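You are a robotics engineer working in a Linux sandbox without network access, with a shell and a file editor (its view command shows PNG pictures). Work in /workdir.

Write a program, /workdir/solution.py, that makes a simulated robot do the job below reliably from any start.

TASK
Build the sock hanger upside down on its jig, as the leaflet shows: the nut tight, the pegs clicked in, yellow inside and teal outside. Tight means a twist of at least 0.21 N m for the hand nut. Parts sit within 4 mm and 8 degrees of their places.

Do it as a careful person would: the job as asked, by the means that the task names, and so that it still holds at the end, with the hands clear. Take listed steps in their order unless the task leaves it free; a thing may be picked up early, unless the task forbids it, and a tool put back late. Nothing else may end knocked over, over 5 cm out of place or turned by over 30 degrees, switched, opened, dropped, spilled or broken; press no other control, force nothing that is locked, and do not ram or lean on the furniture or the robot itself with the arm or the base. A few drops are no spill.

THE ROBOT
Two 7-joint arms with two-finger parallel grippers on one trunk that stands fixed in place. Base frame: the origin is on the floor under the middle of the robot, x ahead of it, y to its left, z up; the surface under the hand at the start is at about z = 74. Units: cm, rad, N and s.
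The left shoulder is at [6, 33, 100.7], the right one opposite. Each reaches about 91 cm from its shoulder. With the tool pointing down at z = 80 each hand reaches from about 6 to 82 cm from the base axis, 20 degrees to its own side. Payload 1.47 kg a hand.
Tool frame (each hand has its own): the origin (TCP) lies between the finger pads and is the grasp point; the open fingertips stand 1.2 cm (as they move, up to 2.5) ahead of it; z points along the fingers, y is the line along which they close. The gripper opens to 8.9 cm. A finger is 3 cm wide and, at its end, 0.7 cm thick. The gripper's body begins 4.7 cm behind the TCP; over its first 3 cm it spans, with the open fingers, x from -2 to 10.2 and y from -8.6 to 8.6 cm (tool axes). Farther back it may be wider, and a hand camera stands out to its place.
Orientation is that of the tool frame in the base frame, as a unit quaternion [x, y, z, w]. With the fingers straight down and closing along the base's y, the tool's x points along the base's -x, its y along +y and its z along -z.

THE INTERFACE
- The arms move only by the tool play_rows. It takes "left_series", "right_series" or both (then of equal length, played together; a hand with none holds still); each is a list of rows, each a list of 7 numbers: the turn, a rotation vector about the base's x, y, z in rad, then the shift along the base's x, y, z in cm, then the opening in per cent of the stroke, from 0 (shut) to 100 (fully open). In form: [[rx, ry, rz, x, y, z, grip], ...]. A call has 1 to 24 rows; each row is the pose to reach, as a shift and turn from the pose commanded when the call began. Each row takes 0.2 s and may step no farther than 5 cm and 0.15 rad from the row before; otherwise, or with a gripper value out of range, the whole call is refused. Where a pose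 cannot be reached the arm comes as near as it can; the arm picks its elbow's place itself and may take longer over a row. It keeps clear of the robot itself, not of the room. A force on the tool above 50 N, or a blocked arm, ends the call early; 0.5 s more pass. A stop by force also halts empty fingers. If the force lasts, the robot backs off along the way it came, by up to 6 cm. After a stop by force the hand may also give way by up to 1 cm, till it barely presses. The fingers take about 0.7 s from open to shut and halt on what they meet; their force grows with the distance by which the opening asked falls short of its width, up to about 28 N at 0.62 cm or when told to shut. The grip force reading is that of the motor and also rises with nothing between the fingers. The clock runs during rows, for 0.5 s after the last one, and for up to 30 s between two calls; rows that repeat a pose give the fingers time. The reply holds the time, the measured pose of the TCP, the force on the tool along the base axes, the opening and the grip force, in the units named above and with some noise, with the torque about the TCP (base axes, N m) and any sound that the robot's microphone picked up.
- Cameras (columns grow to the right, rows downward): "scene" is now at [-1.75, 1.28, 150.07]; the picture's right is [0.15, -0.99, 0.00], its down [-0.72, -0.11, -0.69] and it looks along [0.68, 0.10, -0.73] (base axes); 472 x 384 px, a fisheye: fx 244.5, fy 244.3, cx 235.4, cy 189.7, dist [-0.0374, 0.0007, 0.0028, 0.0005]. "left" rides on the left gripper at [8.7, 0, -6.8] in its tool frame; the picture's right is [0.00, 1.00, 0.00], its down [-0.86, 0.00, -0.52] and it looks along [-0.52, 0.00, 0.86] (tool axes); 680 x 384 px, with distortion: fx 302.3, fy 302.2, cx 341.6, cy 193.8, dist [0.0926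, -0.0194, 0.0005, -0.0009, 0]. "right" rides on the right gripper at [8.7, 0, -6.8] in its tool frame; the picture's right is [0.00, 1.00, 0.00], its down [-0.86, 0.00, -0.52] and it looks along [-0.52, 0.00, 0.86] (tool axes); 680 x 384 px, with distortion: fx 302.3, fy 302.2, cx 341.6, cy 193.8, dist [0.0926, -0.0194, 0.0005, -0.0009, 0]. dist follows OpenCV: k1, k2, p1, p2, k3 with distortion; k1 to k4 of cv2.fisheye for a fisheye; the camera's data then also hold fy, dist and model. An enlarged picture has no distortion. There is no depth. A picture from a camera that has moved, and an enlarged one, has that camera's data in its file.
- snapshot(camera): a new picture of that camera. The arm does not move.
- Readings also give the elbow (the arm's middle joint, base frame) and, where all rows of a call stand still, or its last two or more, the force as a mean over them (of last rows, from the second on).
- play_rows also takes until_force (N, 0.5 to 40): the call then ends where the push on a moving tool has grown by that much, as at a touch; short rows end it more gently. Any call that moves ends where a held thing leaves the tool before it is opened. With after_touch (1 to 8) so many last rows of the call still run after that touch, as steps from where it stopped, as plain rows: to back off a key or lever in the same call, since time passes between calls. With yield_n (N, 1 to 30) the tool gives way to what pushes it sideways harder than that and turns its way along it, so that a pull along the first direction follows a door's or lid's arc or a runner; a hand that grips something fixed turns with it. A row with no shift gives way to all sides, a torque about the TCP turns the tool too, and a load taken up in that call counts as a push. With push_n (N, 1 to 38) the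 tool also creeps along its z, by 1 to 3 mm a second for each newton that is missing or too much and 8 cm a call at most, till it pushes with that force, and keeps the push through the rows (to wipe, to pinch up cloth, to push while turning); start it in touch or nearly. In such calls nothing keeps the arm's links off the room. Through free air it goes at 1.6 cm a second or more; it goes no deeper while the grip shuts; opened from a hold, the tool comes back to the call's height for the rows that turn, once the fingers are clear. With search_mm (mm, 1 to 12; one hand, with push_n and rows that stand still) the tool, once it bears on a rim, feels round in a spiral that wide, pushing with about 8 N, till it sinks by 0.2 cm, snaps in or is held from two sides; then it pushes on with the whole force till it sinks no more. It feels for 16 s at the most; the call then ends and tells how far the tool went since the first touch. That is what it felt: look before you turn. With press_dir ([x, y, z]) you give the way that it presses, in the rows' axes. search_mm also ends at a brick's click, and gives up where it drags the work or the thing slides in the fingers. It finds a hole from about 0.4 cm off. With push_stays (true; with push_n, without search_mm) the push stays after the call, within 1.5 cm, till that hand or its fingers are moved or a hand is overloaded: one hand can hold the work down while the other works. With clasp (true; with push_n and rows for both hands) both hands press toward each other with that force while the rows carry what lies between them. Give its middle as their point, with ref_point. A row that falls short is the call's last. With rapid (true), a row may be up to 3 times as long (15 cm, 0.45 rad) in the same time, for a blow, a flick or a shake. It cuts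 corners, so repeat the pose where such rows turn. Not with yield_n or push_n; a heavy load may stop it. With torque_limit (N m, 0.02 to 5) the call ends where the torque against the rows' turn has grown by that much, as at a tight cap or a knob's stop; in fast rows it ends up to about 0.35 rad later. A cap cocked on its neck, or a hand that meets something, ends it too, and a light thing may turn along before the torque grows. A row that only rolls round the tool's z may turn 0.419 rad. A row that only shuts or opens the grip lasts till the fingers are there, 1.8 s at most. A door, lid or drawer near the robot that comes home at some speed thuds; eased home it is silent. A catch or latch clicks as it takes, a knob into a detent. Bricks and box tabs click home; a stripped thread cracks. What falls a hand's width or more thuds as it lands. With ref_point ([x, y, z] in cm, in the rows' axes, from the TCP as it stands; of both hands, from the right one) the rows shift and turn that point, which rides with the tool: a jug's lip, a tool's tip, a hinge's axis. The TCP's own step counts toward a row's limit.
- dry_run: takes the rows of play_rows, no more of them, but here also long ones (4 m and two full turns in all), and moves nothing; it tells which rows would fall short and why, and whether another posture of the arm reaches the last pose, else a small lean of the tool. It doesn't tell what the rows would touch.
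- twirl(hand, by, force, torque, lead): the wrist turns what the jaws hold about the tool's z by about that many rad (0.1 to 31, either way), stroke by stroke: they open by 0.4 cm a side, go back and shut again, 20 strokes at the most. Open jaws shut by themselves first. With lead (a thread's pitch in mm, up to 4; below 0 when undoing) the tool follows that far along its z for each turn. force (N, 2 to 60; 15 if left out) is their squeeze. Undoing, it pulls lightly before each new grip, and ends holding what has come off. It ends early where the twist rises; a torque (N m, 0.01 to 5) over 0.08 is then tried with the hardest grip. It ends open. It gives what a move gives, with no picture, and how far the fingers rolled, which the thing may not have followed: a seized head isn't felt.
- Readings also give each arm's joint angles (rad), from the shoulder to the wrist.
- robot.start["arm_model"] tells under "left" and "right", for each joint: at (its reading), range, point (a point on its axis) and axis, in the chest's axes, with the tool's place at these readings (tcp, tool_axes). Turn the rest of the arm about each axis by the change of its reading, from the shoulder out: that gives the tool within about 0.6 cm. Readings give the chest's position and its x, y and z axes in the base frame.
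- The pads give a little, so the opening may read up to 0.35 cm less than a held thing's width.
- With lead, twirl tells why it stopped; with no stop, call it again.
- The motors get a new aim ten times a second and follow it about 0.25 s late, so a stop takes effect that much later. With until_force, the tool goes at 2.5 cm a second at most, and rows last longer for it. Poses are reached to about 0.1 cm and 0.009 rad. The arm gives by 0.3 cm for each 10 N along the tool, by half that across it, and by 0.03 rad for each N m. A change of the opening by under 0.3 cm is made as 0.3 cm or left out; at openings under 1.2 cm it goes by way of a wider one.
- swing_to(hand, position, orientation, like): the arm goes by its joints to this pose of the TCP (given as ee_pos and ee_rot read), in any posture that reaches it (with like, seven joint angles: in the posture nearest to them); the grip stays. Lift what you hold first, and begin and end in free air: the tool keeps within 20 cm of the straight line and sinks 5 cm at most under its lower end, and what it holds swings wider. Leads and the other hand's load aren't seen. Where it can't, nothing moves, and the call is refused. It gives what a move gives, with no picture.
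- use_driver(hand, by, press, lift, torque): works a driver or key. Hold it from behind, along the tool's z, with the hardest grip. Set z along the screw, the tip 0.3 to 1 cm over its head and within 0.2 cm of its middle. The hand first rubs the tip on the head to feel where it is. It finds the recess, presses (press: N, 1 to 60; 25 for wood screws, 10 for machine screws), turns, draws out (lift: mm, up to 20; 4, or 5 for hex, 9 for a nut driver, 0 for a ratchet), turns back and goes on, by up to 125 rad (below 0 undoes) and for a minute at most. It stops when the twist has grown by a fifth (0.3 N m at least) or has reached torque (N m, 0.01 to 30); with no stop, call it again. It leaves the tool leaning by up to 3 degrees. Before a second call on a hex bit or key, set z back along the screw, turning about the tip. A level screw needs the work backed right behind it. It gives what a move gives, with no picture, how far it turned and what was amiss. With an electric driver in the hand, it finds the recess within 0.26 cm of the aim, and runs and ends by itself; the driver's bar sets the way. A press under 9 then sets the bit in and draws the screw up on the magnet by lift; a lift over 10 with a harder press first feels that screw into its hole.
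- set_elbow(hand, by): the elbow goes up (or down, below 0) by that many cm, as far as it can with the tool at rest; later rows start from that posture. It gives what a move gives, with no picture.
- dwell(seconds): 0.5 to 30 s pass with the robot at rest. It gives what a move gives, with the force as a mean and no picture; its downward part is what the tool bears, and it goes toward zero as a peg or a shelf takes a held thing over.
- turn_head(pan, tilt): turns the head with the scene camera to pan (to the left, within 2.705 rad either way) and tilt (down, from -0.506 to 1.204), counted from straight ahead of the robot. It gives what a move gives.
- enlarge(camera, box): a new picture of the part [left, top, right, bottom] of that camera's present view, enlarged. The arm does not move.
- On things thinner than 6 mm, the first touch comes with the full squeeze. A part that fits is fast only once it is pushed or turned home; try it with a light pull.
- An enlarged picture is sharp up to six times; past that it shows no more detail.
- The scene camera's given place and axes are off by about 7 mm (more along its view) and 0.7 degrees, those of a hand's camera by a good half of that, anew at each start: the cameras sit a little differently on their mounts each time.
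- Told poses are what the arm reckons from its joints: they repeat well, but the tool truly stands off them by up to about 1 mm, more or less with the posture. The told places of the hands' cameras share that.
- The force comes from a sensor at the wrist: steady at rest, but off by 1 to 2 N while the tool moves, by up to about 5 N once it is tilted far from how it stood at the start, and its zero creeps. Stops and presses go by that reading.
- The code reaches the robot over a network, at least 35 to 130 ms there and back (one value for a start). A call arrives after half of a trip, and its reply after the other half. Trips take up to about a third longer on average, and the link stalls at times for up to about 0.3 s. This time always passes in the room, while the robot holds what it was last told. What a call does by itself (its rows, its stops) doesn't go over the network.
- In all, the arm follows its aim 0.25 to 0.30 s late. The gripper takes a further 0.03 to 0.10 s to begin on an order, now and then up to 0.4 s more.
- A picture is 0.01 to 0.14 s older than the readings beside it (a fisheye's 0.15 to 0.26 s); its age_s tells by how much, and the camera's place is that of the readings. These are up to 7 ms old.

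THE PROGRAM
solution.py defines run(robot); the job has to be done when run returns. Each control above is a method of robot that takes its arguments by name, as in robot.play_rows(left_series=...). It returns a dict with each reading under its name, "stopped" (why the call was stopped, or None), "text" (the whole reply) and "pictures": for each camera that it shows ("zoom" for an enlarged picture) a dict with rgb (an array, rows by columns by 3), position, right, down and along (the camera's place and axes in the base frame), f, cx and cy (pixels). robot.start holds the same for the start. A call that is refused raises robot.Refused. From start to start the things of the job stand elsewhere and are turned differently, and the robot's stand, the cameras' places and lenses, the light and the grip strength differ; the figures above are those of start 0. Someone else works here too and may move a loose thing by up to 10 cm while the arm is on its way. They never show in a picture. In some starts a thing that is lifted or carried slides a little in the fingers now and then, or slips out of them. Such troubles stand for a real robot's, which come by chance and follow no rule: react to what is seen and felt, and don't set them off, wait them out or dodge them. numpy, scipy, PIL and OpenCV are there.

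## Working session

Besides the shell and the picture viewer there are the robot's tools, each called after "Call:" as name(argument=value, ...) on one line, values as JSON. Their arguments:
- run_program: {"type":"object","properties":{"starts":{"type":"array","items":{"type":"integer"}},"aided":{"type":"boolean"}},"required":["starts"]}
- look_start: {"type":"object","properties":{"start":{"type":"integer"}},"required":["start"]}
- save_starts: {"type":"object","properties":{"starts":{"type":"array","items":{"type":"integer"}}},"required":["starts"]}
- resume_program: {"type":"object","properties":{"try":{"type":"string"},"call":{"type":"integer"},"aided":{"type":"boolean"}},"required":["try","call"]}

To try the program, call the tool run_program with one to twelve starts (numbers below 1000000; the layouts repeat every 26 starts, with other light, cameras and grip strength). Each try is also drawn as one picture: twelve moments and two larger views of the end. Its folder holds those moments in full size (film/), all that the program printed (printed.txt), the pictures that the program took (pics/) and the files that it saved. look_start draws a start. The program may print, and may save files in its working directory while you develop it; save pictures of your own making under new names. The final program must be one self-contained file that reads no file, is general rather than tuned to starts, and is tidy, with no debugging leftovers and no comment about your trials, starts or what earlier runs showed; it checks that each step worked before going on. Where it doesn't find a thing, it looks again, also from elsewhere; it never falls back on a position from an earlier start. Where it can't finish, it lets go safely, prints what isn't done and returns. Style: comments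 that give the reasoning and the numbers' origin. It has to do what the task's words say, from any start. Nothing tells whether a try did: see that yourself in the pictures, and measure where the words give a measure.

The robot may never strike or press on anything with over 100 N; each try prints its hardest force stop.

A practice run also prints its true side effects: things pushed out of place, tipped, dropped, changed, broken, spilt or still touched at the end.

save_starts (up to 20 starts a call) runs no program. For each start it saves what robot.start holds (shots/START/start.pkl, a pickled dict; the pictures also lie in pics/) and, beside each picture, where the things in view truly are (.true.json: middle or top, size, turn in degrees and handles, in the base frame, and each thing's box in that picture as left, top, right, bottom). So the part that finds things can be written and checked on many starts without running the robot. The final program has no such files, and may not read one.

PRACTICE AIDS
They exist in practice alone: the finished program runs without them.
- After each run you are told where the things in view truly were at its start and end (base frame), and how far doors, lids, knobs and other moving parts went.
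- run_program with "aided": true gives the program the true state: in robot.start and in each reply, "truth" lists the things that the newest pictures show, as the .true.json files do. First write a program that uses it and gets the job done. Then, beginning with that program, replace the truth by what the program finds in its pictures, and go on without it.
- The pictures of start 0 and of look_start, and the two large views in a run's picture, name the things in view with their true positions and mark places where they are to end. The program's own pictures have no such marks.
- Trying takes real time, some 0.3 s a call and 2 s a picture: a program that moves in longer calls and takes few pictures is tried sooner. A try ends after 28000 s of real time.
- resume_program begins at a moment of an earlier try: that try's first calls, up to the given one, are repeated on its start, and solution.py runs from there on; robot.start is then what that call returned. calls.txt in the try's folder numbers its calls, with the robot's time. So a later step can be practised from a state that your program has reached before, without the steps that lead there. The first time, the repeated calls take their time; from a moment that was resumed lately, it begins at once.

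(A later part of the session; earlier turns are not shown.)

```bash
cd /workdir; cat src/c_hand.py src/d_parts.py
```

```text
# ---------------------------------------------------------------- what the hand must keep clear of
class Box:
    def __init__(self, pose, low, high):
        self.pose = pose @ shift(*np.add(low, high) / 2)
        self.half = np.subtract(high, low) / 2
        self.middle, self.size = self.pose[:3, 3], np.linalg.norm(self.half)

    def gap(self, points):
        over = abs((points - self.middle) @ self.pose[:3, :3]) - self.half
        return np.linalg.norm(np.maximum(over, 0), axis=-1) + np.minimum(over.max(-1), 0)


class Easel(Box):
    """The leaflet: a box with its front cut back along the printed face."""

    def __init__(self, pose):
        super().__init__(pose, (0, -LEAFLET_WIDTH / 2, 0), (LEAFLET_DEPTH, LEAFLET_WIDTH / 2, LEAFLET_HEIGHT))
        self.foot, self.normal = pose[:3, 3], pose[:3, :3] @ unit(np.array([-LEAFLET_HEIGHT, 0, LEAFLET_SETBACK]))

    def gap(self, points):
        """It topples at a touch and its place is known less well than the jig's, so it counts 0.5 cm larger."""
        return np.maximum(super().gap(points), (points - self.foot) @ self.normal) - 0.5


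class Drum:
    """An upright cylinder."""

    def __init__(self, centre, radius, low, high):
        self.middle, self.half = np.array([centre[0], centre[1], (low + high) / 2]), np.array([radius, (high - low) / 2])
        self.size = np.linalg.norm(self.half)

    def gap(self, points):
        local = points - self.middle
        over = np.stack([np.hypot(local[..., 0], local[..., 1]), abs(local[..., 2])], -1) - self.half
        return np.linalg.norm(np.maximum(over, 0), axis=-1) + np.minimum(over.max(-1), 0)


def clearance(points, solids):
    """For each point, the gap to the nearest solid, or to the table, which fingertips may come 0.15 cm nearer to."""
    gap = np.minimum(points[..., 2] - TABLE + 0.15, 5.0)
    low, high = points.reshape(-1, 3).min(0), points.reshape(-1, 3).max(0)
    for solid in solids:
        if np.linalg.norm(solid.middle - np.clip(solid.middle, low, high)) < solid.size + 5.0:
            close = ((points - solid.middle) ** 2).sum(-1) < (solid.size + 5.0) ** 2
            gap[close] = np.minimum(gap[close], solid.gap(points[close]))
    return gap


def tip_ahead(opening):
    """How far the fingertips stand ahead of the TCP: they swing on links 5.47 cm long, farthest out at 1.8 cm open."""
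    return 2.52 - 5.47 + np.sqrt(5.47 ** 2 - (opening / 2 - 0.9) ** 2)


@functools.lru_cache(maxsize=None)
def hand_points(opening):
    """Points on the hand's skin in the tool frame, from its side views, and the gap that each has to keep."""
    side, tip = opening / 2, tip_ahead(opening)
    knuckle, elbow = (side + 1.75, tip - 4.6), (5.3 + 0.38 * opening, -4.1 - 0.035 * opening ** 2)
    finger = np.vstack([grid(np.linspace(-1.5, 1.5, 5), [side + 0.1, side + 0.78], [tip, tip - 1, tip - 2.5, tip - 4]),
                        grid([-0.9, 0, 0.9], [side + 1.35], [tip - 1, tip - 2.2, tip - 3.4])])
    link = np.vstack([line((x, *start), (x, *end)) for x in (-0.9, 0.9)
                      for start, end in ((knuckle, elbow), (elbow, (5.1, -9.0)))])
    body = [grid([-half, 0, half] if z > -5 else [-half, half], np.linspace(-5.15, 5.15, 8), [z])
            for z, half in ((-4.7, 2.1), (-6.2, 2.3), (-8, 2.6), (-10, 2.9), (-12.5, 3.3), (-15.5, 3.75))]
    body += [grid([-1.5, 0, 1.5], [-5.15, 5.15], [-6.2, -8, -10, -12.5, -15.5]),
             grid([-5.5, -4.3], [-1.6, 0, 1.6], [-8, -10, -12])]                       # the box on the hand's back
    body += [line((start[0], y, start[1]), (end[0], y, end[1]), 1.3) for y in (-1.3, 0, 1.3)
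             for start, end in (((7.3, -7.4), (9.5, -6.2)), ((9.5, -6.2), (11, -8.8)), ((3.6, -11.5), (7.3, -8.8)))]  # camera
    body += [radius * spokes(12) + [0, 0, z] for radius, z in ((5.4, -17), (6, -21), (7, -25), (7, -30))]   # wrist
    parts = [finger, finger * [1, -1, 1], link, link * [1, -1, 1], np.vstack(body)]
    return np.vstack(parts), np.concatenate([np.full(len(part), gap) for part, gap in zip(parts, (0.22, 0.22, 0.35, 0.35, 0.45))])


def finger_pieces(opening):
    """What the hand's camera sees of the fingers, as convex pieces in the tool frame, a little enlarged."""
    side, tip = opening / 2, tip_ahead(opening)
    pieces = [grid([-1.55, 1.55], [side - 0.08, side + 0.85], [tip + 0.1, tip - 5.0]),
              grid([-1.1, 1.1], [side, side + 1.45], [tip - 0.8, tip - 5.0]),
              np.vstack([grid([-1.2, 1.2], [side + 0.3, side + 2.4], [tip - 3.4]), grid([-1.2, 1.2], [side + 1.5, 5.9 + 0.38 * opening], [-5.5])])]
    return pieces + [piece * [1, -1, 1] for piece in pieces]


# A wide open finger's outline: the pad's tip and far side, the finger's tip and back, and its rib; y counts from the pad.
FINGER_EDGES = [Edge.straight(np.multiply(start, [1, side, 1]), np.multiply(end, [1, side, 1]), np.multiply(outward, [1, side, 1]), (0.5, 0.5, 0.5), 0.12)
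                .moved(shift(y=side * (STROKE - 0.01) / 2)) for side in (-1, 1) for start, end, outward in (
                    ((1.1, 0, 1.03), (-1.1, 0, 1.03), (0, 0, 1)), ((-1.45, 0, 0.5), (-1.45, 0, -2.2), (-1, 0, 0)),
                    ((1.5, 0.3, 1.02), (1.5, 0.6, 1.02), (0, 0, 1)), ((1.5, 0.76, 0.7), (1.5, 0.76, -0.6), (0, 1, 0)),
                    ((0.9, 1.3, -1.3), (0.9, 1.3, -2.3), (0, 1, 0)))]


# ---------------------------------------------------------------- a hand
class Hand:
    def __init__(self, robot, side):
        self.robot, self.side = robot, side
        self.sign = 1 if side == 'left' else -1
        self.shoulder = np.add(robot.start['chest position'], robot.start['arm_model'][side]['point'][1])
        self.mount, self.parked, self.sag = CAMERA_MOUNT, False, 0.0
        self.clicked = False
        self.take_up(None)
        self.note(robot.start)
        self.opening = self.width                    # as asked for; width is as read

    def call(self, control, **arguments):
        try:
            return self.note(getattr(self.robot, control)(**arguments))
        except self.robot.Refused as refusal:
            raise Trouble(f'the robot refused a move: {refusal}') from refusal

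    def note(self, reply):
        self.reply = reply
        self.pose = shift(*reply[self.side + '_ee_pos']) @ shift(z=-self.sag)
        self.pose[:3, :3] = Rotation.from_quat(reply[self.side + '_ee_rot']).as_matrix()
        self.width = reply[self.side + '_grip_width']
        self.joints = np.array(reply[self.side + '_joint angles'])
        self.force = np.array(reply.get(self.side + '_mean force', reply[self.side + '_contact_force']), float)
        self.twist = reply[self.side + '_ft_torque'][2]
        self.clicked |= 'snap' in str(reply.get('heard'))
        return reply

    def take_up(self, kind, held=None, span=0.0):
        """Notes what the fingers hold: its kind, its pose in the tool frame and its width between them."""
        self.kind, self.held, self.span = kind, held, span

    def correct_height(self, view, sag):
        """The tool truly stands a millimetre or two off its told height; this takes in what a picture shows of that."""
        self.sag += sag
        for pose in (self.pose, view.pose, view.tool):
            pose[2, 3] -= sag

    # ---- reach
    def posture(self, poses):
        """For each tool pose, the span from the shoulder to the wrist, and the spin from where the last joint ends.

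        That joint cannot turn the camera past the forearm; an elbow that leans moves that place by up to 0.4 rad.
        """
        axis = poses[..., :3, 2]
        back = self.shoulder - (poses[..., :3, 3] - WRIST_TO_TCP * axis)
        along = (back * axis).sum(-1)
        across = back - along[..., None] * axis
        spin = np.arctan2((np.cross(poses[..., :3, 0], unit(across)) * axis).sum(-1), (poses[..., :3, 0] * unit(across)).sum(-1))
        return np.hypot(np.linalg.norm(across, axis=-1) - WRIST_OFFSET, along), spin % (2 * np.pi)

    def stretch(self, poses):
        """For each tool pose, the cm by which the arm could still stretch or fold."""
        span = self.posture(poses)[0]
        return np.minimum(UPPER_ARM + FOREARM - span, span - 15.0)

    def slack(self, poses):
        """For each tool pose, the cm that the arm has to spare with its elbow up; below zero it is out of reach."""
        return np.minimum(self.stretch(poses), 30 * (np.pi - 0.5 - abs(self.posture(poses)[1] - np.pi)))

    def room(self, poses, opening, solids):
        """For each tool pose, by how much the hand keeps more than its gaps, and the forearm 1 cm.

        The forearm is about 10 cm thick and, with the elbow up, stays above the line from the wrist to the shoulder.
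        """
        points, gaps = hand_points(round(opening, 1))
        wrists = poses[:, :3, 3] - WRIST_TO_TCP * poses[:, :3, 2]
        forearm = wrists[:, None] + unit(self.shoulder - wrists)[:, None] * np.arange(4, 36, 2)[:, None]
        underside = (forearm[:, :, None] + np.vstack([-5 * UP, 4 * spokes(6) - 3 * UP])).reshape(len(poses), -1, 3)
        return np.minimum((clearance(carry(poses, points), solids) - gaps).min(-1), clearance(underside, solids).min(-1) - 1.0)

    def effort(self, start, end):
        """A cost for the time that it takes from poses to poses."""
        return 0.01 * np.linalg.norm(end[..., :3, 3] - start[..., :3, 3], axis=-1) + 0.12 * abs(self.posture(end)[1] - self.posture(start)[1])

    def coordinates(self, pose):
        """Range, bearing and height from the shoulder, the tool's lean, and its spin from the last joint's end."""
        x, y = pose[:2, 3] - self.shoulder[:2]
        bearing = np.arctan2(y, x)
        normal = np.cross(-UP, pose[:3, 2])
        lean = unit(normal) * np.arccos(np.clip(-pose[2, 2], -1, 1))
        spin = heading(turn(*-lean) @ pose @ FINGERS_DOWN) - bearing
        return np.array([np.hypot(x, y), bearing, pose[2, 3], *lean[:2], nearest_turn(spin, self.posture(pose)[1])])

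    def standing(self):
        """The coordinates as the tool stands; near the last joint's end only its reading tells on which side the spin is."""
        coordinates = self.coordinates(self.pose)
        return np.r_[coordinates[:5], nearest_turn(coordinates[5], np.pi + self.sign * self.joints[6])]

    def pose_at(self, coordinates):
        reach, bearing, z, lean_x, lean_y, spin = coordinates
        place = shift(*(self.shoulder[:2] + reach * np.array([np.cos(bearing), np.sin(bearing)])), z)
        return place @ turn(lean_x, lean_y) @ turn(z=spin + bearing) @ FINGERS_DOWN

    # ---- moves
    def rows(self, poses):
        return [[*map(float, turn_between(self.pose, pose)), *map(float, pose[:3, 3] - self.pose[:3, 3]),
                 float(np.clip(100 * self.opening / STROKE, 0, 100))] for pose in poses]

    def play(self, poses, **options):
        """Plays poses as rows, twenty to a call so that no call turns by half a turn; ends at the first stop."""
        for first in range(0, len(poses), 20):
            if self.call('play_rows', **{self.side + '_series': self.rows(poses[first:first + 20])}, **options)['stopped']:
                break
        return self.reply['stopped']

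    def move(self, goal, step=2.0, rest=0, **options):
        """Goes in a straight line, step cm to a row."""
        twist, way = turn_between(self.pose, goal), goal[:3, 3] - self.pose[:3, 3]
        count = int(max(1, np.ceil(np.linalg.norm(way) / step), np.ceil(np.linalg.norm(twist) / 0.12)))
        poses = []
        for part in np.arange(1, count + 1) / count:
            poses.append(turn(*twist * part) @ self.pose)
            poses[-1][:3, 3] = self.pose[:3, 3] + way * part
        return self.play(poses + [goal] * rest, **options)

    def feel(self, goal, force, step=0.5):
        """Goes slowly, and stops where it meets something."""
        return self.move(goal, step, until_force=force)

    def grip(self, opening):
        self.opening = opening
        return self.play([self.pose] * 2)

    def holds(self, width):
        """The pads give, so the opening may read 0.35 cm under a held thing's width."""
        return self.opening == 0 and width - 0.45 < self.width < width + 0.35

    def route(self, goal, solids):
        """The lowest way to a pose that the arm reaches and that keeps 1.5 cm more than the hand's gaps, else the best."""
        start, end = self.standing(), self.coordinates(goal)
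        best = (-np.inf, None)
        for rise, draw in sorted(grid([0, 3, 6, 10, 14, 19, 25], [0, 3, 7, 12, 18]).tolist(), key=sum):
            corners = [start, start.copy(), end.copy(), end]
            for corner in corners[1:3]:
                corner[0] = min(corner[0], max(start[0], end[0], 55.0) - draw)
                corner[2] = max(corner[2], min(start[2], end[2]) + rise)
            poses = []
            for a, b in zip(corners, corners[1:]):
                length = np.hypot(np.hypot(b[0] - a[0], max(a[0], b[0]) * (b[1] - a[1])), b[2] - a[2])
                angle = np.linalg.norm([b[3] - a[3], b[4] - a[4], b[5] - a[5] + b[1] - a[1]])
                count = int(np.ceil(max(length / 4.0, angle / 0.125) - 0.01))
                poses += [self.pose_at(a + (b - a) * k / (2 * count)) for k in range(1, 2 * count + 1)]
            poses = np.array([self.pose] + poses)
            room, slack = self.room(poses, max(self.opening, self.width), solids), self.stretch(poses)
            if self.kind:
                room = np.minimum(room, clearance(carry(poses @ self.held, self.kind.skin), solids).min(1) - 0.2)
            # Near its two ends the way need only be as free as those are.
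            ends = [np.linalg.norm(poses[:, :3, 3] - poses[k, :3, 3], axis=1) for k in (0, -1)]
            need = np.minimum(1.5, np.minimum(room[0] + 0.1 * ends[0], room[-1] + 0.1 * ends[1]) - 0.05)
            merit = min((room - need).min(), slack.min() - min(0.5, slack[0], slack[-1]) + 0.1)
            if merit >= 0:
                return list(poses[2::2])
            if (room >= np.minimum(need, 0)).all() and merit > best[0]:
                best = merit, list(poses[2::2])
        if best[0] < -1.5:
            raise Trouble('no free way')
        return best[1]

    def travel(self, goal, solids):
        """The repeated last row lets the arm come to rest before a picture is taken."""
        stopped = self.play(self.route(goal, solids) + [goal])
        if not stopped:
            self.raise_elbow()
        if not stopped and not near(self.pose, goal, 0.3, 0.03):
            stopped = self.move(goal, rest=1)
        if stopped or distance(self.pose, goal) > 0.6:
            raise Trouble(stopped or 'a pose is out of reach')

    def raise_elbow(self):
        """The arm lets its elbow drift to the side, which costs reach and shifts the last joint's end."""
        wrist = self.pose[:3, 3] - WRIST_TO_TCP * self.pose[:3, 2]
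        if abs((self.reply[self.side + '_elbow'] - self.shoulder) @ unit(np.cross(UP, wrist - self.shoulder))) > 9:
            self.call('set_elbow', hand=self.side, by=20)

    @property
    def wound_up(self):
        """Whether the shoulder's first and third joints have turned against each other, toward their ends."""
        return abs(self.joints[2]) > 1.5

    def unwind(self):
        """Only at the parking place, since the tool may swing 20 cm wide; the angles are those of a flat posture there."""
        with contextlib.suppress(Trouble):
            self.call('swing_to', hand=self.side, position=self.reply[self.side + '_ee_pos'],
                      orientation=self.reply[self.side + '_ee_rot'], like=[-1.0, -0.5, 0.0, 2.27, 0.0, 1.4, float(self.joints[6])])

    # ---- pictures
    def look(self):
        return View(self.robot.snapshot(camera=self.side)['pictures'][self.side], self.pose, self.mount, self.width)

    def calibrate(self):
        """Finds how the camera truly sits on the hand, by the dark outline of the wide open fingers; gives the view, or None."""
        picture = self.robot.snapshot(camera=self.side)['pictures'][self.side]
        view = View(picture)
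        view.pose = CAMERA_MOUNT
        # The mounts are said to be off by about 0.4 cm, more along the view, and 0.4 degrees.
        seen, shares = fit([view], lambda view, pose: FINGER_EDGES, np.eye(4), [0.25, 0.25, 0.45, 0.005, 0.005, 0.005],
                           (1.0, 0.4, 0.15, 0.08), CAMERA_MOUNT)
        if shares.mean() < 0.7:
            return None
        self.mount = inverse(seen) @ CAMERA_MOUNT
        return View(picture, self.pose, self.mount, self.width)
# ---------------------------------------------------------------- the loose parts
def barrel(radius, low, high, count=24):
    return np.vstack([radius * spokes(count) + z * UP for z in (low, high)])


def rounded_box(low, high, cut):
    corners, middle = grid(*zip(low, high)), np.add(low, high) / 2
    return np.vstack([corners - cut * np.sign(corners - middle) * (1 - axis) for axis in np.eye(3)])


def prism(*corners):
    """A piece of a peg, from its outline in x and z."""
    return np.array([(x, y, z) for x, z in corners for y in (-PEG_THICK / 2, PEG_THICK / 2)])


class Kind:
    """A part's shape and looks.

    pieces are convex, each given by its corners. Going outward over the part's outline the mix of red, green and blue
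    rises. face is points that show its colour from any side. circles are the edges of holes and rings in its upper face.
    pinches are the ways to take it, each as the point between the pads, the line along which they close, the width,
    how far the tips reach below it, and a cost. lies are the turns in which it rests on a table.
    """

    def __init__(self, name, tint, mix, pieces, face, circles=(), pinches=(), lies=(np.eye(4),), spacing=0.2):
        self.name, self.tint, self.mix, self.pieces, self.face = name, tint, mix, pieces, face
        self.circles, self.pinches, self.lies, self.spacing = list(circles), pinches, lies, spacing
        self.corners = np.vstack(pieces)
        self.low, self.high = self.corners.min(0), self.corners.max(0)
        self.middle = (self.low + self.high) / 2
        spine = np.eye(3)[np.argmax(self.high - self.low)] * np.max(self.high - self.low) / 2
        self.spine = line(self.middle - 0.9 * spine, self.middle + 0.9 * spine, 0.6)
        self.skin = np.vstack([self.corners, self.spine])

    def at(self, pose):
        return [carry(pose, piece) for piece in self.pieces]

    def outline(self, view, pose):
        eye = carry(inverse(pose), [view.eye])[0]
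        axes = pose[:3, :3].T @ view.pose[:3, :3]
        points, along, inner = [], [], []
        for piece in self.pieces:
            local = (piece - eye) @ axes
            hull = piece[cv2.convexHull((local[:, :2] / np.maximum(local[:, 2:], 0.1)).astype(np.float32), returnPoints=False)[:, 0]]
            sides = np.roll(hull, -1, 0) - hull
            reach = np.r_[0, np.cumsum(np.linalg.norm(sides, axis=1))]
            marks = np.arange(self.spacing / 2, reach[-1], self.spacing)
            which = np.searchsorted(reach, marks) - 1
            along.append(unit(sides[which]))
            points.append(hull[which] + along[-1] * (marks - reach[which])[:, None])
            inner.append(points[-1] - piece.mean(0))
        points, along, inner = np.vstack(points), np.vstack(along), np.vstack(inner)
        outward = unit(np.cross(along, points - eye))
        outward *= np.sign((outward * inner).sum(1))[:, None]
        beyond = points + outward * 2.5 * np.linalg.norm(points - eye, axis=1)[:, None] / view.focal[0]
        return Edge(points, along, outward, self.mix).only(view.read(view.cover(self.at(pose)), carry(pose, beyond)) < 0.5)

    def edges(self, view, pose):
        facing = unit(view.eye - carry(pose, [self.middle])[0]) @ pose[:3, 2] > 0.3
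        return [self.outline(view, pose)] + (self.circles if facing else [])

    def resting(self, point, turned, level):
        """The pose, turned so, with its middle over the point and its lowest corner on the level."""
        pose = turned @ shift(*-self.middle)
        return shift(point[0], point[1], level - carry(pose, self.corners)[:, 2].min()) @ pose


X, Y = np.eye(3)[:2]
RINGS = {'yellow': Edge.circle((SOCKET['yellow'], 0, 0), RING_RADIUS, (0, 0, 1), 24),
         'teal': Edge.circle((SOCKET['teal'], 0, 0), RING_RADIUS, (1, 0, 0), 24)}
# A bar is best held just outside the hub's ribs: near the hole, so that a push on the pin has little leverage on the grip.
BAR = Kind('bar', None, (-0.7, 0, -0.7), [rounded_box((BAR_FROM, -BAR_WIDTH / 2, -BAR_HEIGHT), (BAR_TO, BAR_WIDTH / 2, 0), 0.12)],
           line(X, 11 * X), [Edge.circle((0, 0, 0), PIN_HOLE_RADIUS, (1, 0, 0), 24), *RINGS.values()],
           [((x, 0, -BAR_HEIGHT / 2), axis, width, 0.4, 0.12 * abs(x - 4.5))
            for x in np.arange(0.5, 13) for axis, width in ((Y, BAR_WIDTH), (UP, BAR_HEIGHT))], spacing=0.5)
DISC = Kind('disc', 'blue', (0.7, 0, -0.7),
            [barrel(DISC_RADIUS, -DISC_HEIGHT, DISC_PLATE - DISC_HEIGHT, 48), barrel(BOSS_RADIUS, -DISC_HEIGHT, 0)],
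            barrel(3.6, -1.3, -1.2, 12), [Edge.circle((0, 0, 0), DISC_BORE, (0, 0, 1), 24)],
            [((0, 0, -0.7), axis, 2 * BOSS_RADIUS, 0.3, 0) for axis in spokes(24)[:12]], spacing=0.4)
NUT = Kind('nut', 'red', (-0.7, 0.7, 0), [barrel(NUT_RADIUS, -NUT_HEIGHT, 0)],
           barrel(1.1, -0.7, 0, 12), [Edge.circle((0, 0, 0), NUT_BORE, (1, 0, 0), 24)],
           [((0, 0, -NUT_HEIGHT / 2), axis, NUT_WIDTH, 0.4, 0) for axis in spokes(24)[:12]])
# Plug, collar, rod, the two levers, and the jaws with their nearly parallel waist.
PEG_PIECES = [barrel(0.275, 0, PEG_PLUG, 12), barrel(0.55, PEG_PLUG, 1.3, 16), barrel(0.18, 1.3, 4.4, 8),
              *[prism((side * 0.92, 1.78), (side * 0.7, 1.75), (side * 0.28, 4.45), (side * 0.61, 4.45)) for side in (-1, 1)],
              prism((-0.61, 4.4), (-0.57, 6.0), (-0.3, PEG_HEIGHT), (0.3, PEG_HEIGHT), (0.57, 6.0), (0.61, 4.4))]
PEG_PINCHES = [((0, 0, 5.6), Y, PEG_THICK, 1.0, 0), ((0, 0, 4.9), Y, PEG_THICK, 1.0, 1.5), ((0, 0, 5.6), X, 1.2, 1.0, 6)]
PEG_LIES = [turn(x=side * np.pi / 2) for side in (-1, 1)] + [turn(y=side * (np.pi / 2 + 0.08)) for side in (-1, 1)]     # flat, and on a lever
PEGS = {tint: Kind(tint + ' peg', tint, mix, PEG_PIECES, line(2.2 * UP, 6.8 * UP, 0.3), (), PEG_PINCHES, PEG_LIES)
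        for tint, mix in (('yellow', (-0.4, 0, 1)), ('teal', (1, -0.6, 0)))}
# The rack's frame: origin in the middle of its board, at the height of the pegs' tips.
BOARD = Kind('rack', 'wood', (-2.0, 2.0, 0), [grid([-0.5, 0.5], [-0.5, 0.5], [0, 1]) * RACK_SIZE + (TABLE - PEG_IN_RACK) * UP], None, spacing=0.5)


class Part:
    """A part and where it is; range is how far the camera was that saw it there."""

    def __init__(self, kind, pose, range=0.0):
        self.kind, self.pose, self.range = kind, pose, range

    @property
    def middle(self):
        return carry(self.pose, [self.kind.middle])[0]

    @property
    def upright(self):
        return self.pose[2, 2] > 0.9

    def pieces(self):
        return self.kind.at(self.pose)

    def solids(self):
        if self.kind in (DISC, NUT) and self.upright:
            return [Drum(piece.mean(0), np.ptp(piece[:, 0]) / 2, piece[:, 2].min(), piece[:, 2].max()) for piece in self.pieces()]
        return [Box(self.pose, self.kind.low, self.kind.high)]
```

```bash
cd /workdir; cat src/e_jig.py src/f_spot.py
```

```text
# ---------------------------------------------------------------- finding the jig and the leaflet
def ring_mean(image, inner, outer):
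    """The mean of an image over a ring round each cell; radii in cells."""
    reach = np.linalg.norm(sheet((0, 0, 0), outer, 1), axis=-1)
    kernel = ((reach >= inner) & (reach <= outer)).astype(np.float32)
    return cv2.filter2D(image, -1, kernel / kernel.sum(), borderType=cv2.BORDER_CONSTANT)


def spot_hub(view):
    """The hub is the blue spot with wood all round it; the disc and the leaflet's drawings have none."""
    cell, points = 0.5, sheet((55, 0, JIG_TOP + 0.5), 70, 0.5)
    blue, wood = (view.plan(view.tint(name), points)[0] for name in ('blue', 'wood'))
    score = ring_mean(blue, 0, HUB_RADIUS / cell) * ring_mean(wood, 6.5 / cell, 14 / cell)
    if score.max() < 0.35:
        return None
    return np.r_[points.reshape(-1, 3)[score.argmax(), :2], JIG_TOP]


def leaflet_face(across, up):
    """Points of the leaflet's printed face, across from its middle and up its slope."""
    slope = unit(np.array([LEAFLET_SETBACK, 0, LEAFLET_HEIGHT]))
    return np.asarray(across)[..., None] * [0, 1, 0] + np.asarray(up)[..., None] * slope


def leaflet_edges(view, pose):
    """Its foot and the lower part of its sides, where the green table lies behind them."""
    half, mix = LEAFLET_WIDTH / 2, (-2.0, 1.6, 0)
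    return [Edge.straight(leaflet_face(-half, 0), leaflet_face(half, 0), leaflet_face(0, -1), mix, 0.5)] + [
        Edge.straight(leaflet_face(side * half, 1), leaflet_face(side * half, 14), (0, side, 0), mix, 0.4) for side in (-1, 1)]


def spot_leaflet(view, hub):
    """Tries places behind the jig for the one with table all round the face's lower half and none on it."""
    half = LEAFLET_WIDTH / 2
    table = np.where(view.cover([hub + JIG_RADIUS * 1.05 * spokes(24)]) > 0, 0.5, view.tint('table'))

    def border(offset):
        sides = [leaflet_face(np.full(8, side * (half + offset)), np.linspace(1.5, 12, 8)) for side in (-1, 1)]
        return np.vstack([leaflet_face(np.linspace(1 - half, half - 1, 22), np.full(22, -offset))] + sides)

    best = np.array([hub[0] + 22, hub[1], 0.0])
    for step, counts in ((1.5, (12, 14, 10)), (0.5, (4, 4, 4))):
        trials = best + grid(*[np.arange(-count, count + 1) for count in counts]) * [step, step, step / 25]
        poses = np.tile(shift(z=TABLE), (len(trials), 1, 1))
        poses[:, :2, 3], poses[:, :3, :3] = trials[:, :2], Rotation.from_rotvec(trials[:, 2:] * UP).as_matrix()
        score = sum(np.sign(offset) * view.read(table, carry(poses, border(offset * step))).mean(1) for offset in (-2, -0.7, 0.7, 2)) / 2
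        best = trials[score.argmax()]
    return poses[score.argmax()] if score.max() > 0.15 else None


HUB_RIM = Edge.circle((0, 0, 0), HUB_RADIUS, (1, 0, 0), 72)
JIG_RIM = Edge.circle((0, 0, 0), JIG_RADIUS, (-3, 3, 0), 160)


def rims(view, pose):
    """The edge of the jig's opening, and that of its plate where the plate's side is turned away."""
    outward = ((carry(pose, JIG_RIM.points) - view.eye) * (JIG_RIM.outward @ pose[:3, :3].T)).sum(1) > 0
    return [edge.only(view.shows(carry(pose, edge.points))) for edge in (HUB_RIM, JIG_RIM.only(outward))]


def hub_heading(view, centre):
    """The heading of one of the six pins: pins and ribs are the only places where the blue plate is not plain."""
    marks = np.vstack([grid([3.8, 4.0, 4.2, 4.4], [-0.9, -0.7, 0.7, 0.9], [0.3, 0.6, 0.9]),
                       barrel(0.3, 0.4, PIN_HEIGHT - 0.15, 12) + PIN_CIRCLE * X])
    angles = np.arange(720) * np.pi / 360
    blue = cv2.GaussianBlur(view.logs[2], (0, 0), 0.04 * view.focal[0] / np.linalg.norm(view.eye - centre))
    steep = np.hypot(*np.gradient(blue)) * cv2.erode((view.tint('blue') > 0.5).astype(np.float32), np.ones((7, 7)))
    score = view.read(steep, carry(shift(*centre) @ turns(angles[:, None] * UP), marks)).mean(1)
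    return angles[gaussian_filter1d(score.reshape(6, 120).sum(0), 3, mode='wrap').argmax()]


# ---------------------------------------------------------------- finding the loose parts in a picture
def ground(view, level, cell):
    """Points on a level, as far as the picture is sharp enough there."""
    height = view.eye[2] - level
    ahead = view.pose[:3, 2] * height / max(-view.pose[2, 2], 0.7)
    return sheet([*(view.eye + ahead)[:2], level], min(1.5 * height, 42), cell)


def peaks(score, least, apart):
    """The places of a score's highest values, at least so many cells apart."""
    found = []
    tops = np.argwhere((score >= least) & (score == cv2.dilate(score, np.ones((5, 5)))))
    for cell in sorted(map(tuple, tops), key=lambda cell: -score[cell]):
        if all(np.hypot(cell[0] - other[0], cell[1] - other[1]) > apart for other in found):
            found.append(cell)
    return found


def likeness(view, kind, pose):
    """About 1 if the picture has the part's colour, or a bar's ends, rings and hole, where this pose puts them; -1 if it has not."""
    if kind is BAR:
        return bar_score(view, pose[None])[0] - 0.35
    points = carry(pose, kind.face)
    shown = view.shows(points)
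    return 2 * view.read(view.tint(kind.tint), points[shown]).mean() - 1 if shown.mean() > 0.25 else 0.0


def looks_like(view, kind, pose):
    return likeness(view, kind, pose) > 0.2


def plainly_missing(view, kind, pose):
    return likeness(view, kind, pose) < -0.6


def settle(view, kind, pose, span):
    """Fits a part that rests on something level; gives it, or None if it is not there."""
    middle = carry(pose, [kind.middle])[0]
    spin = 0 if kind in (DISC, NUT) else 0.2
    pose, shares = fit([view], kind.edges, pose, [span, span, 0, 0, 0, spin], (span, span / 2.5, 0.12), shift(*middle))
    return Part(kind, pose, np.linalg.norm(middle - view.eye)) if shares[0] > 0.4 and looks_like(view, kind, pose) else None


def spot_round(view, kind, level):
    """The disc or the nut: a spot of its colour and size, with none of that colour round it."""
    cell, radius = 0.3, kind.high[0]
    points = ground(view, level + (0.4 if kind is DISC else 0.9), cell)
    tint, shown = view.plan(view.tint(kind.tint), points)
    shown = shown.astype(np.float32)
    share = ring_mean(shown, 0, radius / cell)
    score = ring_mean(tint * shown, 0, radius / cell) / np.maximum(share, 0.55) - 2 * ring_mean(tint * shown, radius / cell + 1, radius / cell + 5)
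    parts = [settle(view, kind, kind.resting(points[cell], np.eye(4), level), 0.8) for cell in peaks(score, 0.5, 2 * radius / cell)[:2]]
    return [part for part in parts if part]


def overlap(view, part):
    """How well a part's shape covers the patch of its colour round it: what they share, over what either takes up."""
    shape = view.cover(part.pieces())
    patch = view.tint(part.kind.tint) * cv2.dilate(shape, np.ones((15, 15)))
    return (np.minimum(shape, patch) * (1 - view.hidden)).sum() / (np.maximum(shape, patch) * (1 - view.hidden)).sum()


def spot_pegs(view, kind, level):
    """Pegs that have fallen over: streaks of their colour, tried with the plug at either end, lying flat and on a lever."""
    cell, parts = 0.2, []
    points = ground(view, level + PEG_THICK / 2, cell)
    tint, shown = view.plan(view.tint(kind.tint), points)
    count, labels = cv2.connectedComponents(cv2.morphologyEx(np.uint8((tint > 0.5) & shown), cv2.MORPH_CLOSE, np.ones((4, 4))))
    for label in range(1, count):
        patch = points[labels == label]
        if not 3 < len(patch) * cell ** 2 < 24:      # cm2; a peg covers 7 from straight above, and a socket's ring 0.8
            continue
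        axis = np.linalg.svd(patch - patch.mean(0), full_matrices=False)[2][0]
        along = (patch - patch.mean(0)) @ axis
        middle = patch.mean(0) + axis * (along.min() + along.max()) / 2
        turned = [turn(z=np.arctan2(way[1], way[0]) - np.arctan2(lie[1, 2], lie[0, 2])) @ lie for way in (axis, -axis) for lie in kind.lies[::2]]
        trials = [part for part in (settle(view, kind, kind.resting(middle, pose, level), 0.8) for pose in turned) if part]
        parts += [part for part in sorted(trials, key=lambda part: overlap(view, part))[-1:] if overlap(view, part) > 0.55]
    return parts


def whiteness(view):
    """Bright and not green: the bars stand out in it from the green table, and from the wood, which has little blue."""
    if 'white' not in view.channels:
        view.channels['white'] = view.logs[0] + view.logs[2] - view.logs[1]
    return view.channels['white']


def ridges(view, level):
    """White strips as long as a bar and darker on both sides all along: their middles and headings, best first."""
    cell = 0.3
    points = ground(view, level + BAR_HEIGHT / 2, cell)
    white, shown = view.plan(whiteness(view), points)
    size, length = white.shape[::-1], round(10.5 / cell)
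    best, headings = np.zeros(white.shape, np.float32), np.zeros(white.shape)
    for angle in np.arange(36) * np.pi / 36:
        # In the turned plan, a strip with this heading runs down the columns; closing along them fills its holes.
        spin = cv2.getRotationMatrix2D(((size[0] - 1) / 2,) * 2, -np.degrees(angle), 1.0)
        seen = cv2.blur(cv2.warpAffine(shown.astype(np.float32), spin, size), (1, 3)) > 0.99
        strip = cv2.blur(cv2.warpAffine(white, spin, size), (3, 3))
        filled = np.where(seen, cv2.morphologyEx(strip, cv2.MORPH_CLOSE, np.ones((9, 1))), np.nan)
        strip = np.where(seen, strip, np.nan)
        sides = [np.fmin(np.roll(strip, 5 * side, 1), np.roll(strip, 8 * side, 1)) for side in (-1, 1)]
        ridge = filled - np.fmax(*sides)
        known = np.isfinite(ridge)
        share = cv2.blur(known.astype(np.float32), (1, length))
        score = cv2.erode(np.where(known, ridge, 9).astype(np.float32), np.ones((length, 1))) * share * (share > 0.55)
        score = cv2.warpAffine(score, spin, size, flags=cv2.INTER_NEAREST | cv2.WARP_INVERSE_MAP)
        headings[score > best] = angle
        best = np.maximum(best, score)
    red, _, blue = view.logs
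    neutral = abs(cv2.medianBlur(view.plan(red - blue, points)[0], 3)) < 0.4
    return [(points[cell], headings[cell]) for cell in peaks(best * cv2.dilate(neutral.astype(np.float32), np.ones((3, 3))), 0.1, 6)]


def bar_score(view, poses):
    """For each pose, how plainly a bar is there: up to 0.5 for each ring and the hole, half that for each end.

    What is missing counts against it, and what is hidden does not count.
    """
    red, green, blue = view.logs

    def values(channel, points):
        points = carry(poses, points)
        return np.where(view.shows(points), view.read(channel, points), np.nan)

    def mark(channel, x, radius):
        beside = np.array([x - 1.1, x - 0.9] if x else [0.9, 1.1])[:, None] * X
        return np.tanh((values(channel, radius * spokes(8) + x * X).mean(-1) - values(channel, beside).mean(-1)) / 0.25)

    # Seen aslant, the bar's own end hides one of the two places beyond it, so the darker one counts.
    white = whiteness(view)
    face = np.fmax.reduce(values(white, np.array([1.5, 3, 4.5, 7.5, 9, 10.5])[:, None] * X), -1)
    ends = [face - values(white, [(x + out * 0.7, 0, z) for z in (0, -BAR_HEIGHT)]).min(-1) for x, out in ((BAR_FROM, -1), (BAR_TO, 1))]
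    hole = mark(-green, 0, 0.2) - 1.5 * np.maximum(mark(green - red, 0, 0.4) - 0.3, 0)        # dark, and without the teal ring
    marks = np.array([mark(red - blue, SOCKET['yellow'], 0.4), mark(green - red, SOCKET['teal'], 0.4), hole])
    return np.nansum(np.minimum(marks - 0.5, 2 * marks - 1), 0) + np.nansum(np.tanh(np.array(ends) / 0.25) - 0.5, 0) / 2


def spot_bars(view, kind, level):
    parts = []
    for point, angle in ridges(view, level)[:16]:
        if clearance(point[None], [solid for part in parts for solid in part.solids()])[0] < 0.5:
            continue
        trials = grid(np.arange(-5, 5.1, 0.2), [-0.5, -0.25, 0, 0.25, 0.5], [-0.05, 0, 0.05], [0, np.pi])
        poses = shift(*point) @ turn(z=angle) @ shifts(trials[:, :3] * [1, 1, 0]) @ turns(trials[:, 2:].sum(1)[:, None] * UP) @ shift(*-kind.middle)
        score = bar_score(view, poses)
        part = settle(view, kind, poses[score.argmax()], 0.45) if score.max() > 0.85 else None
        parts += [part] if part else []
    return parts


def rack_slots():
    """Each hole of the rack in its frame, with the colour of its peg."""
    return [(shift(i * RACK_PITCH[0], j * RACK_PITCH[1]), 'yellow' if j < 0 else 'teal') for j in (-1.5, -0.5, 0.5, 1.5) for i in (-1, 0, 1)]


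def spot_rack(view, slots):
    """The likeliest pose of the rack, from those pegs that are still in it and from its board, and the share of them seen there."""
    cell = 0.3
    points = ground(view, PEG_IN_RACK, cell)
    stands = {}
    for name in PEGS:
        tint = view.tint(name)
        layers = [view.plan(tint, points + z * UP) for z in (2.0, 3.2, 4.4, 5.6, 6.8)]
        stands[name] = cv2.blur(np.mean([layer * shown for layer, shown in layers], 0) ** 2, (3, 3))
    table, shown = view.plan(view.tint('table'), points + (TABLE + RACK_SIZE[2] - PEG_IN_RACK) * UP)
    table = cv2.blur(np.where(shown, table, 0.5).astype(np.float32), (3, 3))
    board = grid([-1, -0.5, 0, 0.5, 1], [-1, 1], [0]), grid([-1, 1], [-0.6, 0, 0.6], [0])
    terms = [(stands[name], slot[:3, 3], 1.0) for slot, name in slots]
    terms += [(table, point * (np.array(RACK_SIZE) / 2 + offset), 0.1 * np.sign(offset)) for point in np.vstack(board) for offset in (-0.7, 1.5)]
    reach = round(13 / cell)
    likely = sum(stands.values()) > 0.4
    if not likely.any():
        return None, 0.0
    low, high = np.maximum(np.argwhere(likely).min(0) - reach, 0), np.argwhere(likely).max(0) + reach
    high = np.minimum(high, len(points))
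    padded = {id(image): np.pad(image, reach) for image, _, _ in terms}
    best = (-np.inf, None)
    for angle in np.arange(120) * np.pi / 60:
        score = 0
        for image, point, weight in terms:
            row, column = np.round(carry(turn(z=angle), [point])[0, :2] / cell).astype(int) + reach
            score = score + weight * padded[id(image)][low[0] + row:high[0] + row, low[1] + column:high[1] + column]
        if score.max() > best[0]:
            best = score.max(), shift(*points[tuple(low + np.unravel_index(score.argmax(), score.shape))]) @ turn(z=angle)
    return best[1], np.mean([looks_like(view, PEGS[name], best[1] @ slot) for slot, name in slots])


def spot(view, kind, level):
    return (spot_bars if kind is BAR else spot_round if kind in (DISC, NUT) else spot_pegs)(view, kind, level)
```

```bash
cd /workdir; cat src/g_bench.py
```

```text
# ---------------------------------------------------------------- what stands where
BAR_SEATS = [turn(z=k * np.pi / 3) @ shift(PIN_CIRCLE, 0, BAR_HEIGHT) for k in range(6)]
NEEDED = {BAR: 6, DISC: 1, NUT: 1, PEGS['yellow']: 6, PEGS['teal']: 6}          # in the leaflet's order


class Bench:
    """Everything on the table, as it was last seen."""

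    def __init__(self, centre, leaflet):
        self.jig, self.hub, self.leaflet = shift(*centre), shift(*centre), leaflet
        self.rack, self.slots = None, rack_slots()
        self.rack_lost = True
        self.loose = []
        self.traces = []                             # places to look at first for what is missing, the last one first
        self.filled = {kind: set() for kind in NEEDED}
        self.swing = np.zeros(6)                     # each bar's turn about its pin; the ribs leave it 4 degrees either way

    def seat(self, kind, k):
        if kind in (DISC, NUT):
            return self.hub @ shift(z=BAR_HEIGHT + DISC_HEIGHT + NUT_HEIGHT * (kind is NUT))
        bar = self.hub @ BAR_SEATS[k] @ turn(z=self.swing[k])
        return bar if kind is BAR else bar @ shift(SOCKET[kind.tint], 0, -PEG_PLUG)

    def fitted(self, *kinds):
        return [Part(kind, self.seat(kind, k)) for kind in kinds or NEEDED for k in sorted(self.filled[kind])]

    def racked(self):
        return [Part(PEGS[tint], self.rack @ slot) for slot, tint in self.slots] if self.rack is not None else []

    def supply(self, kind):
        return [part for part in self.loose + ([] if self.rack_lost else self.racked()) if part.kind is kind]

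    def lacking(self, kind):
        return NEEDED[kind] - len(self.filled[kind])

    def take(self, part):
        self.loose = [other for other in self.loose if other is not part]
        if self.rack is not None:
            self.slots = [(slot, tint) for slot, tint in self.slots if distance(self.rack @ slot, part.pose) > 1e-6]

    def lay(self, part):
        """Notes a part that has been put down; a peg that stands is in the rack."""
        if part.kind in PEGS.values() and part.upright:
            self.slots.append((inverse(self.rack) @ part.pose, part.kind.tint))
        else:
            self.loose.append(part)

    def legs(self):
        return [Box(self.jig, (-JIG_LEG[0], y - JIG_LEG[2], TABLE - JIG_TOP), (JIG_LEG[0], y + JIG_LEG[2], -JIG_THICK))
                for y in (-JIG_LEG[1], JIG_LEG[1])]

    def furniture(self):
        """The jig's plate and legs, the hub with its pins and its stud, the leaflet and the rack's board."""
        centre = self.jig[:3, 3]
        solids = [Drum(centre, JIG_RADIUS, JIG_TOP - JIG_THICK, JIG_TOP - 0.15), Drum(centre, RIB_END, JIG_TOP, JIG_TOP + PIN_HEIGHT),
                  Drum(centre, NUT_BORE, JIG_TOP, JIG_TOP + STUD_HEIGHT), Easel(self.leaflet), *self.legs()]
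        if self.rack is not None:
            solids.append(Box(self.rack, BOARD.low, BOARD.high))
        return solids

    def solids(self, but=None):
        parts = [part for part in self.loose + self.racked() + self.fitted() if but is None or distance(part.pose, but.pose) > 1e-6]
        return self.furniture() + [solid for part in parts for solid in part.solids()]

    # ---- what hides what
    def hanger_pieces(self, *kinds):
        return [piece for part in self.fitted(*kinds) for piece in part.pieces()]

    def table_view(self, view):
        """The picture without what the jig, the hanger and the leaflet hide of the table."""
        half = LEAFLET_WIDTH / 2 + 0.7
        leaflet = np.vstack([grid([-0.7, LEAFLET_DEPTH], [-half, half], [0]), grid([LEAFLET_SETBACK - 0.7, LEAFLET_DEPTH], [-half, half], [LEAFLET_HEIGHT])])
        legs = [carry(leg.pose, grid(*zip(-leg.half, leg.half))) for leg in self.legs()]
        return view.behind([carry(self.jig, barrel(JIG_RADIUS, -JIG_THICK, 0, 48)), carry(self.leaflet, leaflet), *legs, *self.hanger_pieces()])

    def plate_view(self, view):
        """The picture without what the hub and the hanger hide of the jig's plate."""
        return view.behind([carry(self.hub, barrel(HUB_RADIUS + 0.2, 0, PIN_HEIGHT)), carry(self.hub, barrel(0.7, 0, STUD_HEIGHT)), *self.hanger_pieces()])

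    # ---- keeping track
    def scan(self, view):
        """Checks the known loose parts that this picture should show, forgets those that have gone, and adds new ones."""
        levels = [level for level in (TABLE, JIG_TOP) if view.eye[2] > level + 4]
        if JIG_TOP in levels:
            self.notice_spin(view)
        table = self.table_view(view)
        self.scan_rack(table)
        table, plate = table.behind([piece for part in self.racked() for piece in part.pieces()]), self.plate_view(view)
        # A fallen peg is told by its colour alone, and may lie across the hanger.
        over = view.behind(self.hanger_pieces(*PEGS.values()))

        def seen(kind, level):
            return table if level < JIG_TOP else over if kind in PEGS.values() else plate

        for part in list(self.loose):
            there = seen(part.kind, part.middle[2])
            close = np.linalg.norm(part.middle - view.eye) < max(part.range, 40) and view.eye[2] > part.middle[2] + 3.5
            if close and there.shows(carry(part.pose, part.kind.face)).mean() > 0.5:
                self.loose.remove(part)
                again = None if part.kind in PEGS.values() else settle(there, part.kind, part.pose, 0.7)
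                self.loose += [again] if again else []
        for kind in NEEDED:
            fallen = not self.rack_lost and len(self.supply(kind)) < self.lacking(kind)
            for level in levels if (fallen if kind in PEGS.values() else self.lacking(kind)) else ():
                there = seen(kind, level).behind([piece for part in self.loose if part.kind is kind for piece in part.pieces()])
                for part in spot(there, kind, level):
                    self.add(self.bed(there, part))

    def bed(self, view, part):
        """A part is sighted as if on the bare table or plate; this lifts it, along the line of sight, onto what it lies on."""
        if clearance(carry(part.pose, part.kind.spine), self.solids(but=part)).min() > 0.25 or part.kind in (DISC, NUT):
            return part
        middle, spine = part.middle, carry(part.pose, part.kind.spine)
        rise, tilt = grid(np.arange(0, 3.5, 0.15), sorted(np.linspace(-0.45, 0.45, 13), key=abs)).T
        poses = (shifts(middle + rise[:, None] * (view.eye - middle) / (view.eye - middle)[2])
                 @ turns(tilt[:, None] * unit(np.cross(UP, spine[-1] - spine[0]))) @ shift(*-middle) @ part.pose)
        clear = clearance(carry(poses, part.kind.spine), self.solids(but=part)).min(-1) > 0.45
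        return clear.any() and settle(view, part.kind, poses[clear.argmax()], 0.7) or part

    def add(self, part):
        """Takes up a new sighting if a part can lie there; where there are too many, the oldest sighting is stale."""
        away = np.linalg.norm((part.middle - self.jig[:3, 3])[:2])
        if away > (JIG_RADIUS if part.middle[2] > JIG_TOP else 62) or clearance(part.middle[None], self.furniture())[0] < 0.2:
            return
        self.loose = [other for other in self.loose if np.linalg.norm(other.middle - part.middle) > 1.5] + [part]
        if len(self.supply(part.kind)) > self.lacking(part.kind):
            self.loose.remove(next(other for other in self.loose if other.kind is part.kind))

    def scan_rack(self, view):
        """Follows the rack, looks for it anew if it is not where it was, and strikes off pegs that have left it."""
        if not self.slots:
            return
        if self.rack is not None and np.linalg.norm(self.rack[:3, 3] - view.eye) < 45 and view.shows(carry(self.rack, 4 * spokes(12))).mean() > 0.5:
            self.rack_lost = not self.fit_rack(view)
            if self.rack_lost:
                self.traces.append(self.rack[:3, 3])
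            for part in () if self.rack_lost else self.racked():
                if plainly_missing(view, part.kind, part.pose):
                    self.take(part)
                    self.traces.append(part.middle)
        if self.rack_lost:
            rack, share = spot_rack(view, self.slots)
            if share > 0.8:
                self.rack, self.rack_lost = rack, False
                self.fit_rack(view)
            elif share > 0.2:
                self.traces.append(rack[:3, 3])

    def fit_rack(self, view):
        """Tells whether the rack is about where it was, by its pegs or its board, and if so takes in where exactly."""
        pegs = [(slot, PEGS[tint]) for slot, tint in self.slots if view.shows(carry(self.rack @ slot, PEGS[tint].face)).mean() > 0.7]

        def edges(view, pose):
            return [kind.outline(view, pose @ slot).moved(slot) for slot, kind in pegs]

        rack, _ = fit([view], edges, self.rack, [0.5, 0.5, 0, 0, 0, 0.04], (0.6, 0.25, 0.12))
        if sum(looks_like(view, kind, rack @ slot) for slot, kind in pegs) > 0.7 * len(pegs):
            self.rack = rack
            return True
        board = view.behind([piece for part in self.racked() for piece in part.pieces()])
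        return fit([board], BOARD.edges, self.rack, [0.1, 0.1, 0, 0, 0, 0.01], (0.4, 0.25))[1][0] > 0.6

    def notice_spin(self, view):
        """The hub spins at a touch. Each point that is shown votes for the heading that puts a bar on a white strip."""
        bars = [inverse(self.hub) @ self.seat(BAR, k) for k in self.filled[BAR]]
        if not bars:
            return
        view, angles = view.behind(self.hanger_pieces(DISC, NUT, *PEGS.values())), np.linspace(-0.5, 0.5, 101)
        along = np.r_[np.arange(0.8, 5, 0.5), np.arange(6.8, 11, 0.5)]                    # not on the hole and the rings
        tracks = np.array([carry(self.hub @ turns(angles[:, None] * UP), np.vstack([carry(bar, grid(along, [y], [z])) for bar in bars]))
                           for y, z in ((0, 0), (-1.6, -0.7), (1.6, -0.7))])
        white = view.read(whiteness(view), tracks)
        votes = ((np.clip(white[0] - white[1:].max(0), 0, 0.25) * 8 - 1) * view.shows(tracks).all(0)).sum(1)
        votes = gaussian_filter1d(votes, 3, mode='nearest')
        if votes.max() > max(votes[50], 0) + 8:
            self.hub = self.hub @ turn(z=angles[votes.argmax()])

    def confirm(self, view, kind, k):
        """Tells whether the picture settles that the part is on its seat or is not; if it is not, the seat counts as free."""
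        pose = self.seat(kind, k)
        if plainly_missing(view, kind, pose):
            self.filled[kind].remove(k)
            self.traces.append(pose[:3, 3])
        return k not in self.filled[kind] or looks_like(view, kind, pose)

    def follow_hub(self, view):
        """Measures the hub anew, by its rim and by the bars on it: it spins at a touch, and has a millimetre of play.

        The disc hides the ribs, so the hub's heading is taken to be the one that most bars agree on.
        Gives how much too high the hub seemed to be.
        """
        self.notice_spin(view)
        bars = {k: inverse(self.hub) @ self.seat(BAR, k) for k in self.filled[BAR]}
        rim_view, bar_view = view.behind(self.hanger_pieces()), view.behind(self.hanger_pieces(DISC, NUT, *PEGS.values()))

        def bar_edges(view, pose):
            found = [BAR.outline(view, pose), *RINGS.values()]
            return [edge.only(bar_view.shows(carry(pose, edge.points)) & (edge.points[:, 0] > 2.5)) for edge in found]

        def edges(view, pose):
            return [edge.moved(bar) for bar in bars.values() for edge in bar_edges(view, pose @ bar)] + rims(rim_view, pose)

        hub, _ = fit([view], edges, self.jig @ turn(z=heading(self.hub)), [0.2, 0.2, 0.12, 0, 0, 0.05 if bars else 0], (0.5, 0.2, 0.12))
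        for k, bar in bars.items():
            if (bar_edges(view, hub @ bar)[0].points[:, 0] > 6).sum() >= 8:
                pose, shares = fit([view], bar_edges, hub @ bar, [0, 0, 0, 0, 0, 0.04], (0.7, 0.25, 0.12))
                self.swing[k] += heading(inverse(hub @ bar) @ pose) * (shares[0] > 0.6)
        common = np.median(self.swing[list(bars)]) if bars else 0.0
        self.swing[list(bars)] -= common
        # A turn of the hub moves a bar's outer half a third more than the same turn about its pin.
        self.hub = shift(z=JIG_TOP - hub[2, 3]) @ hub @ turn(z=0.75 * common)
        return hub[2, 3] - JIG_TOP
```

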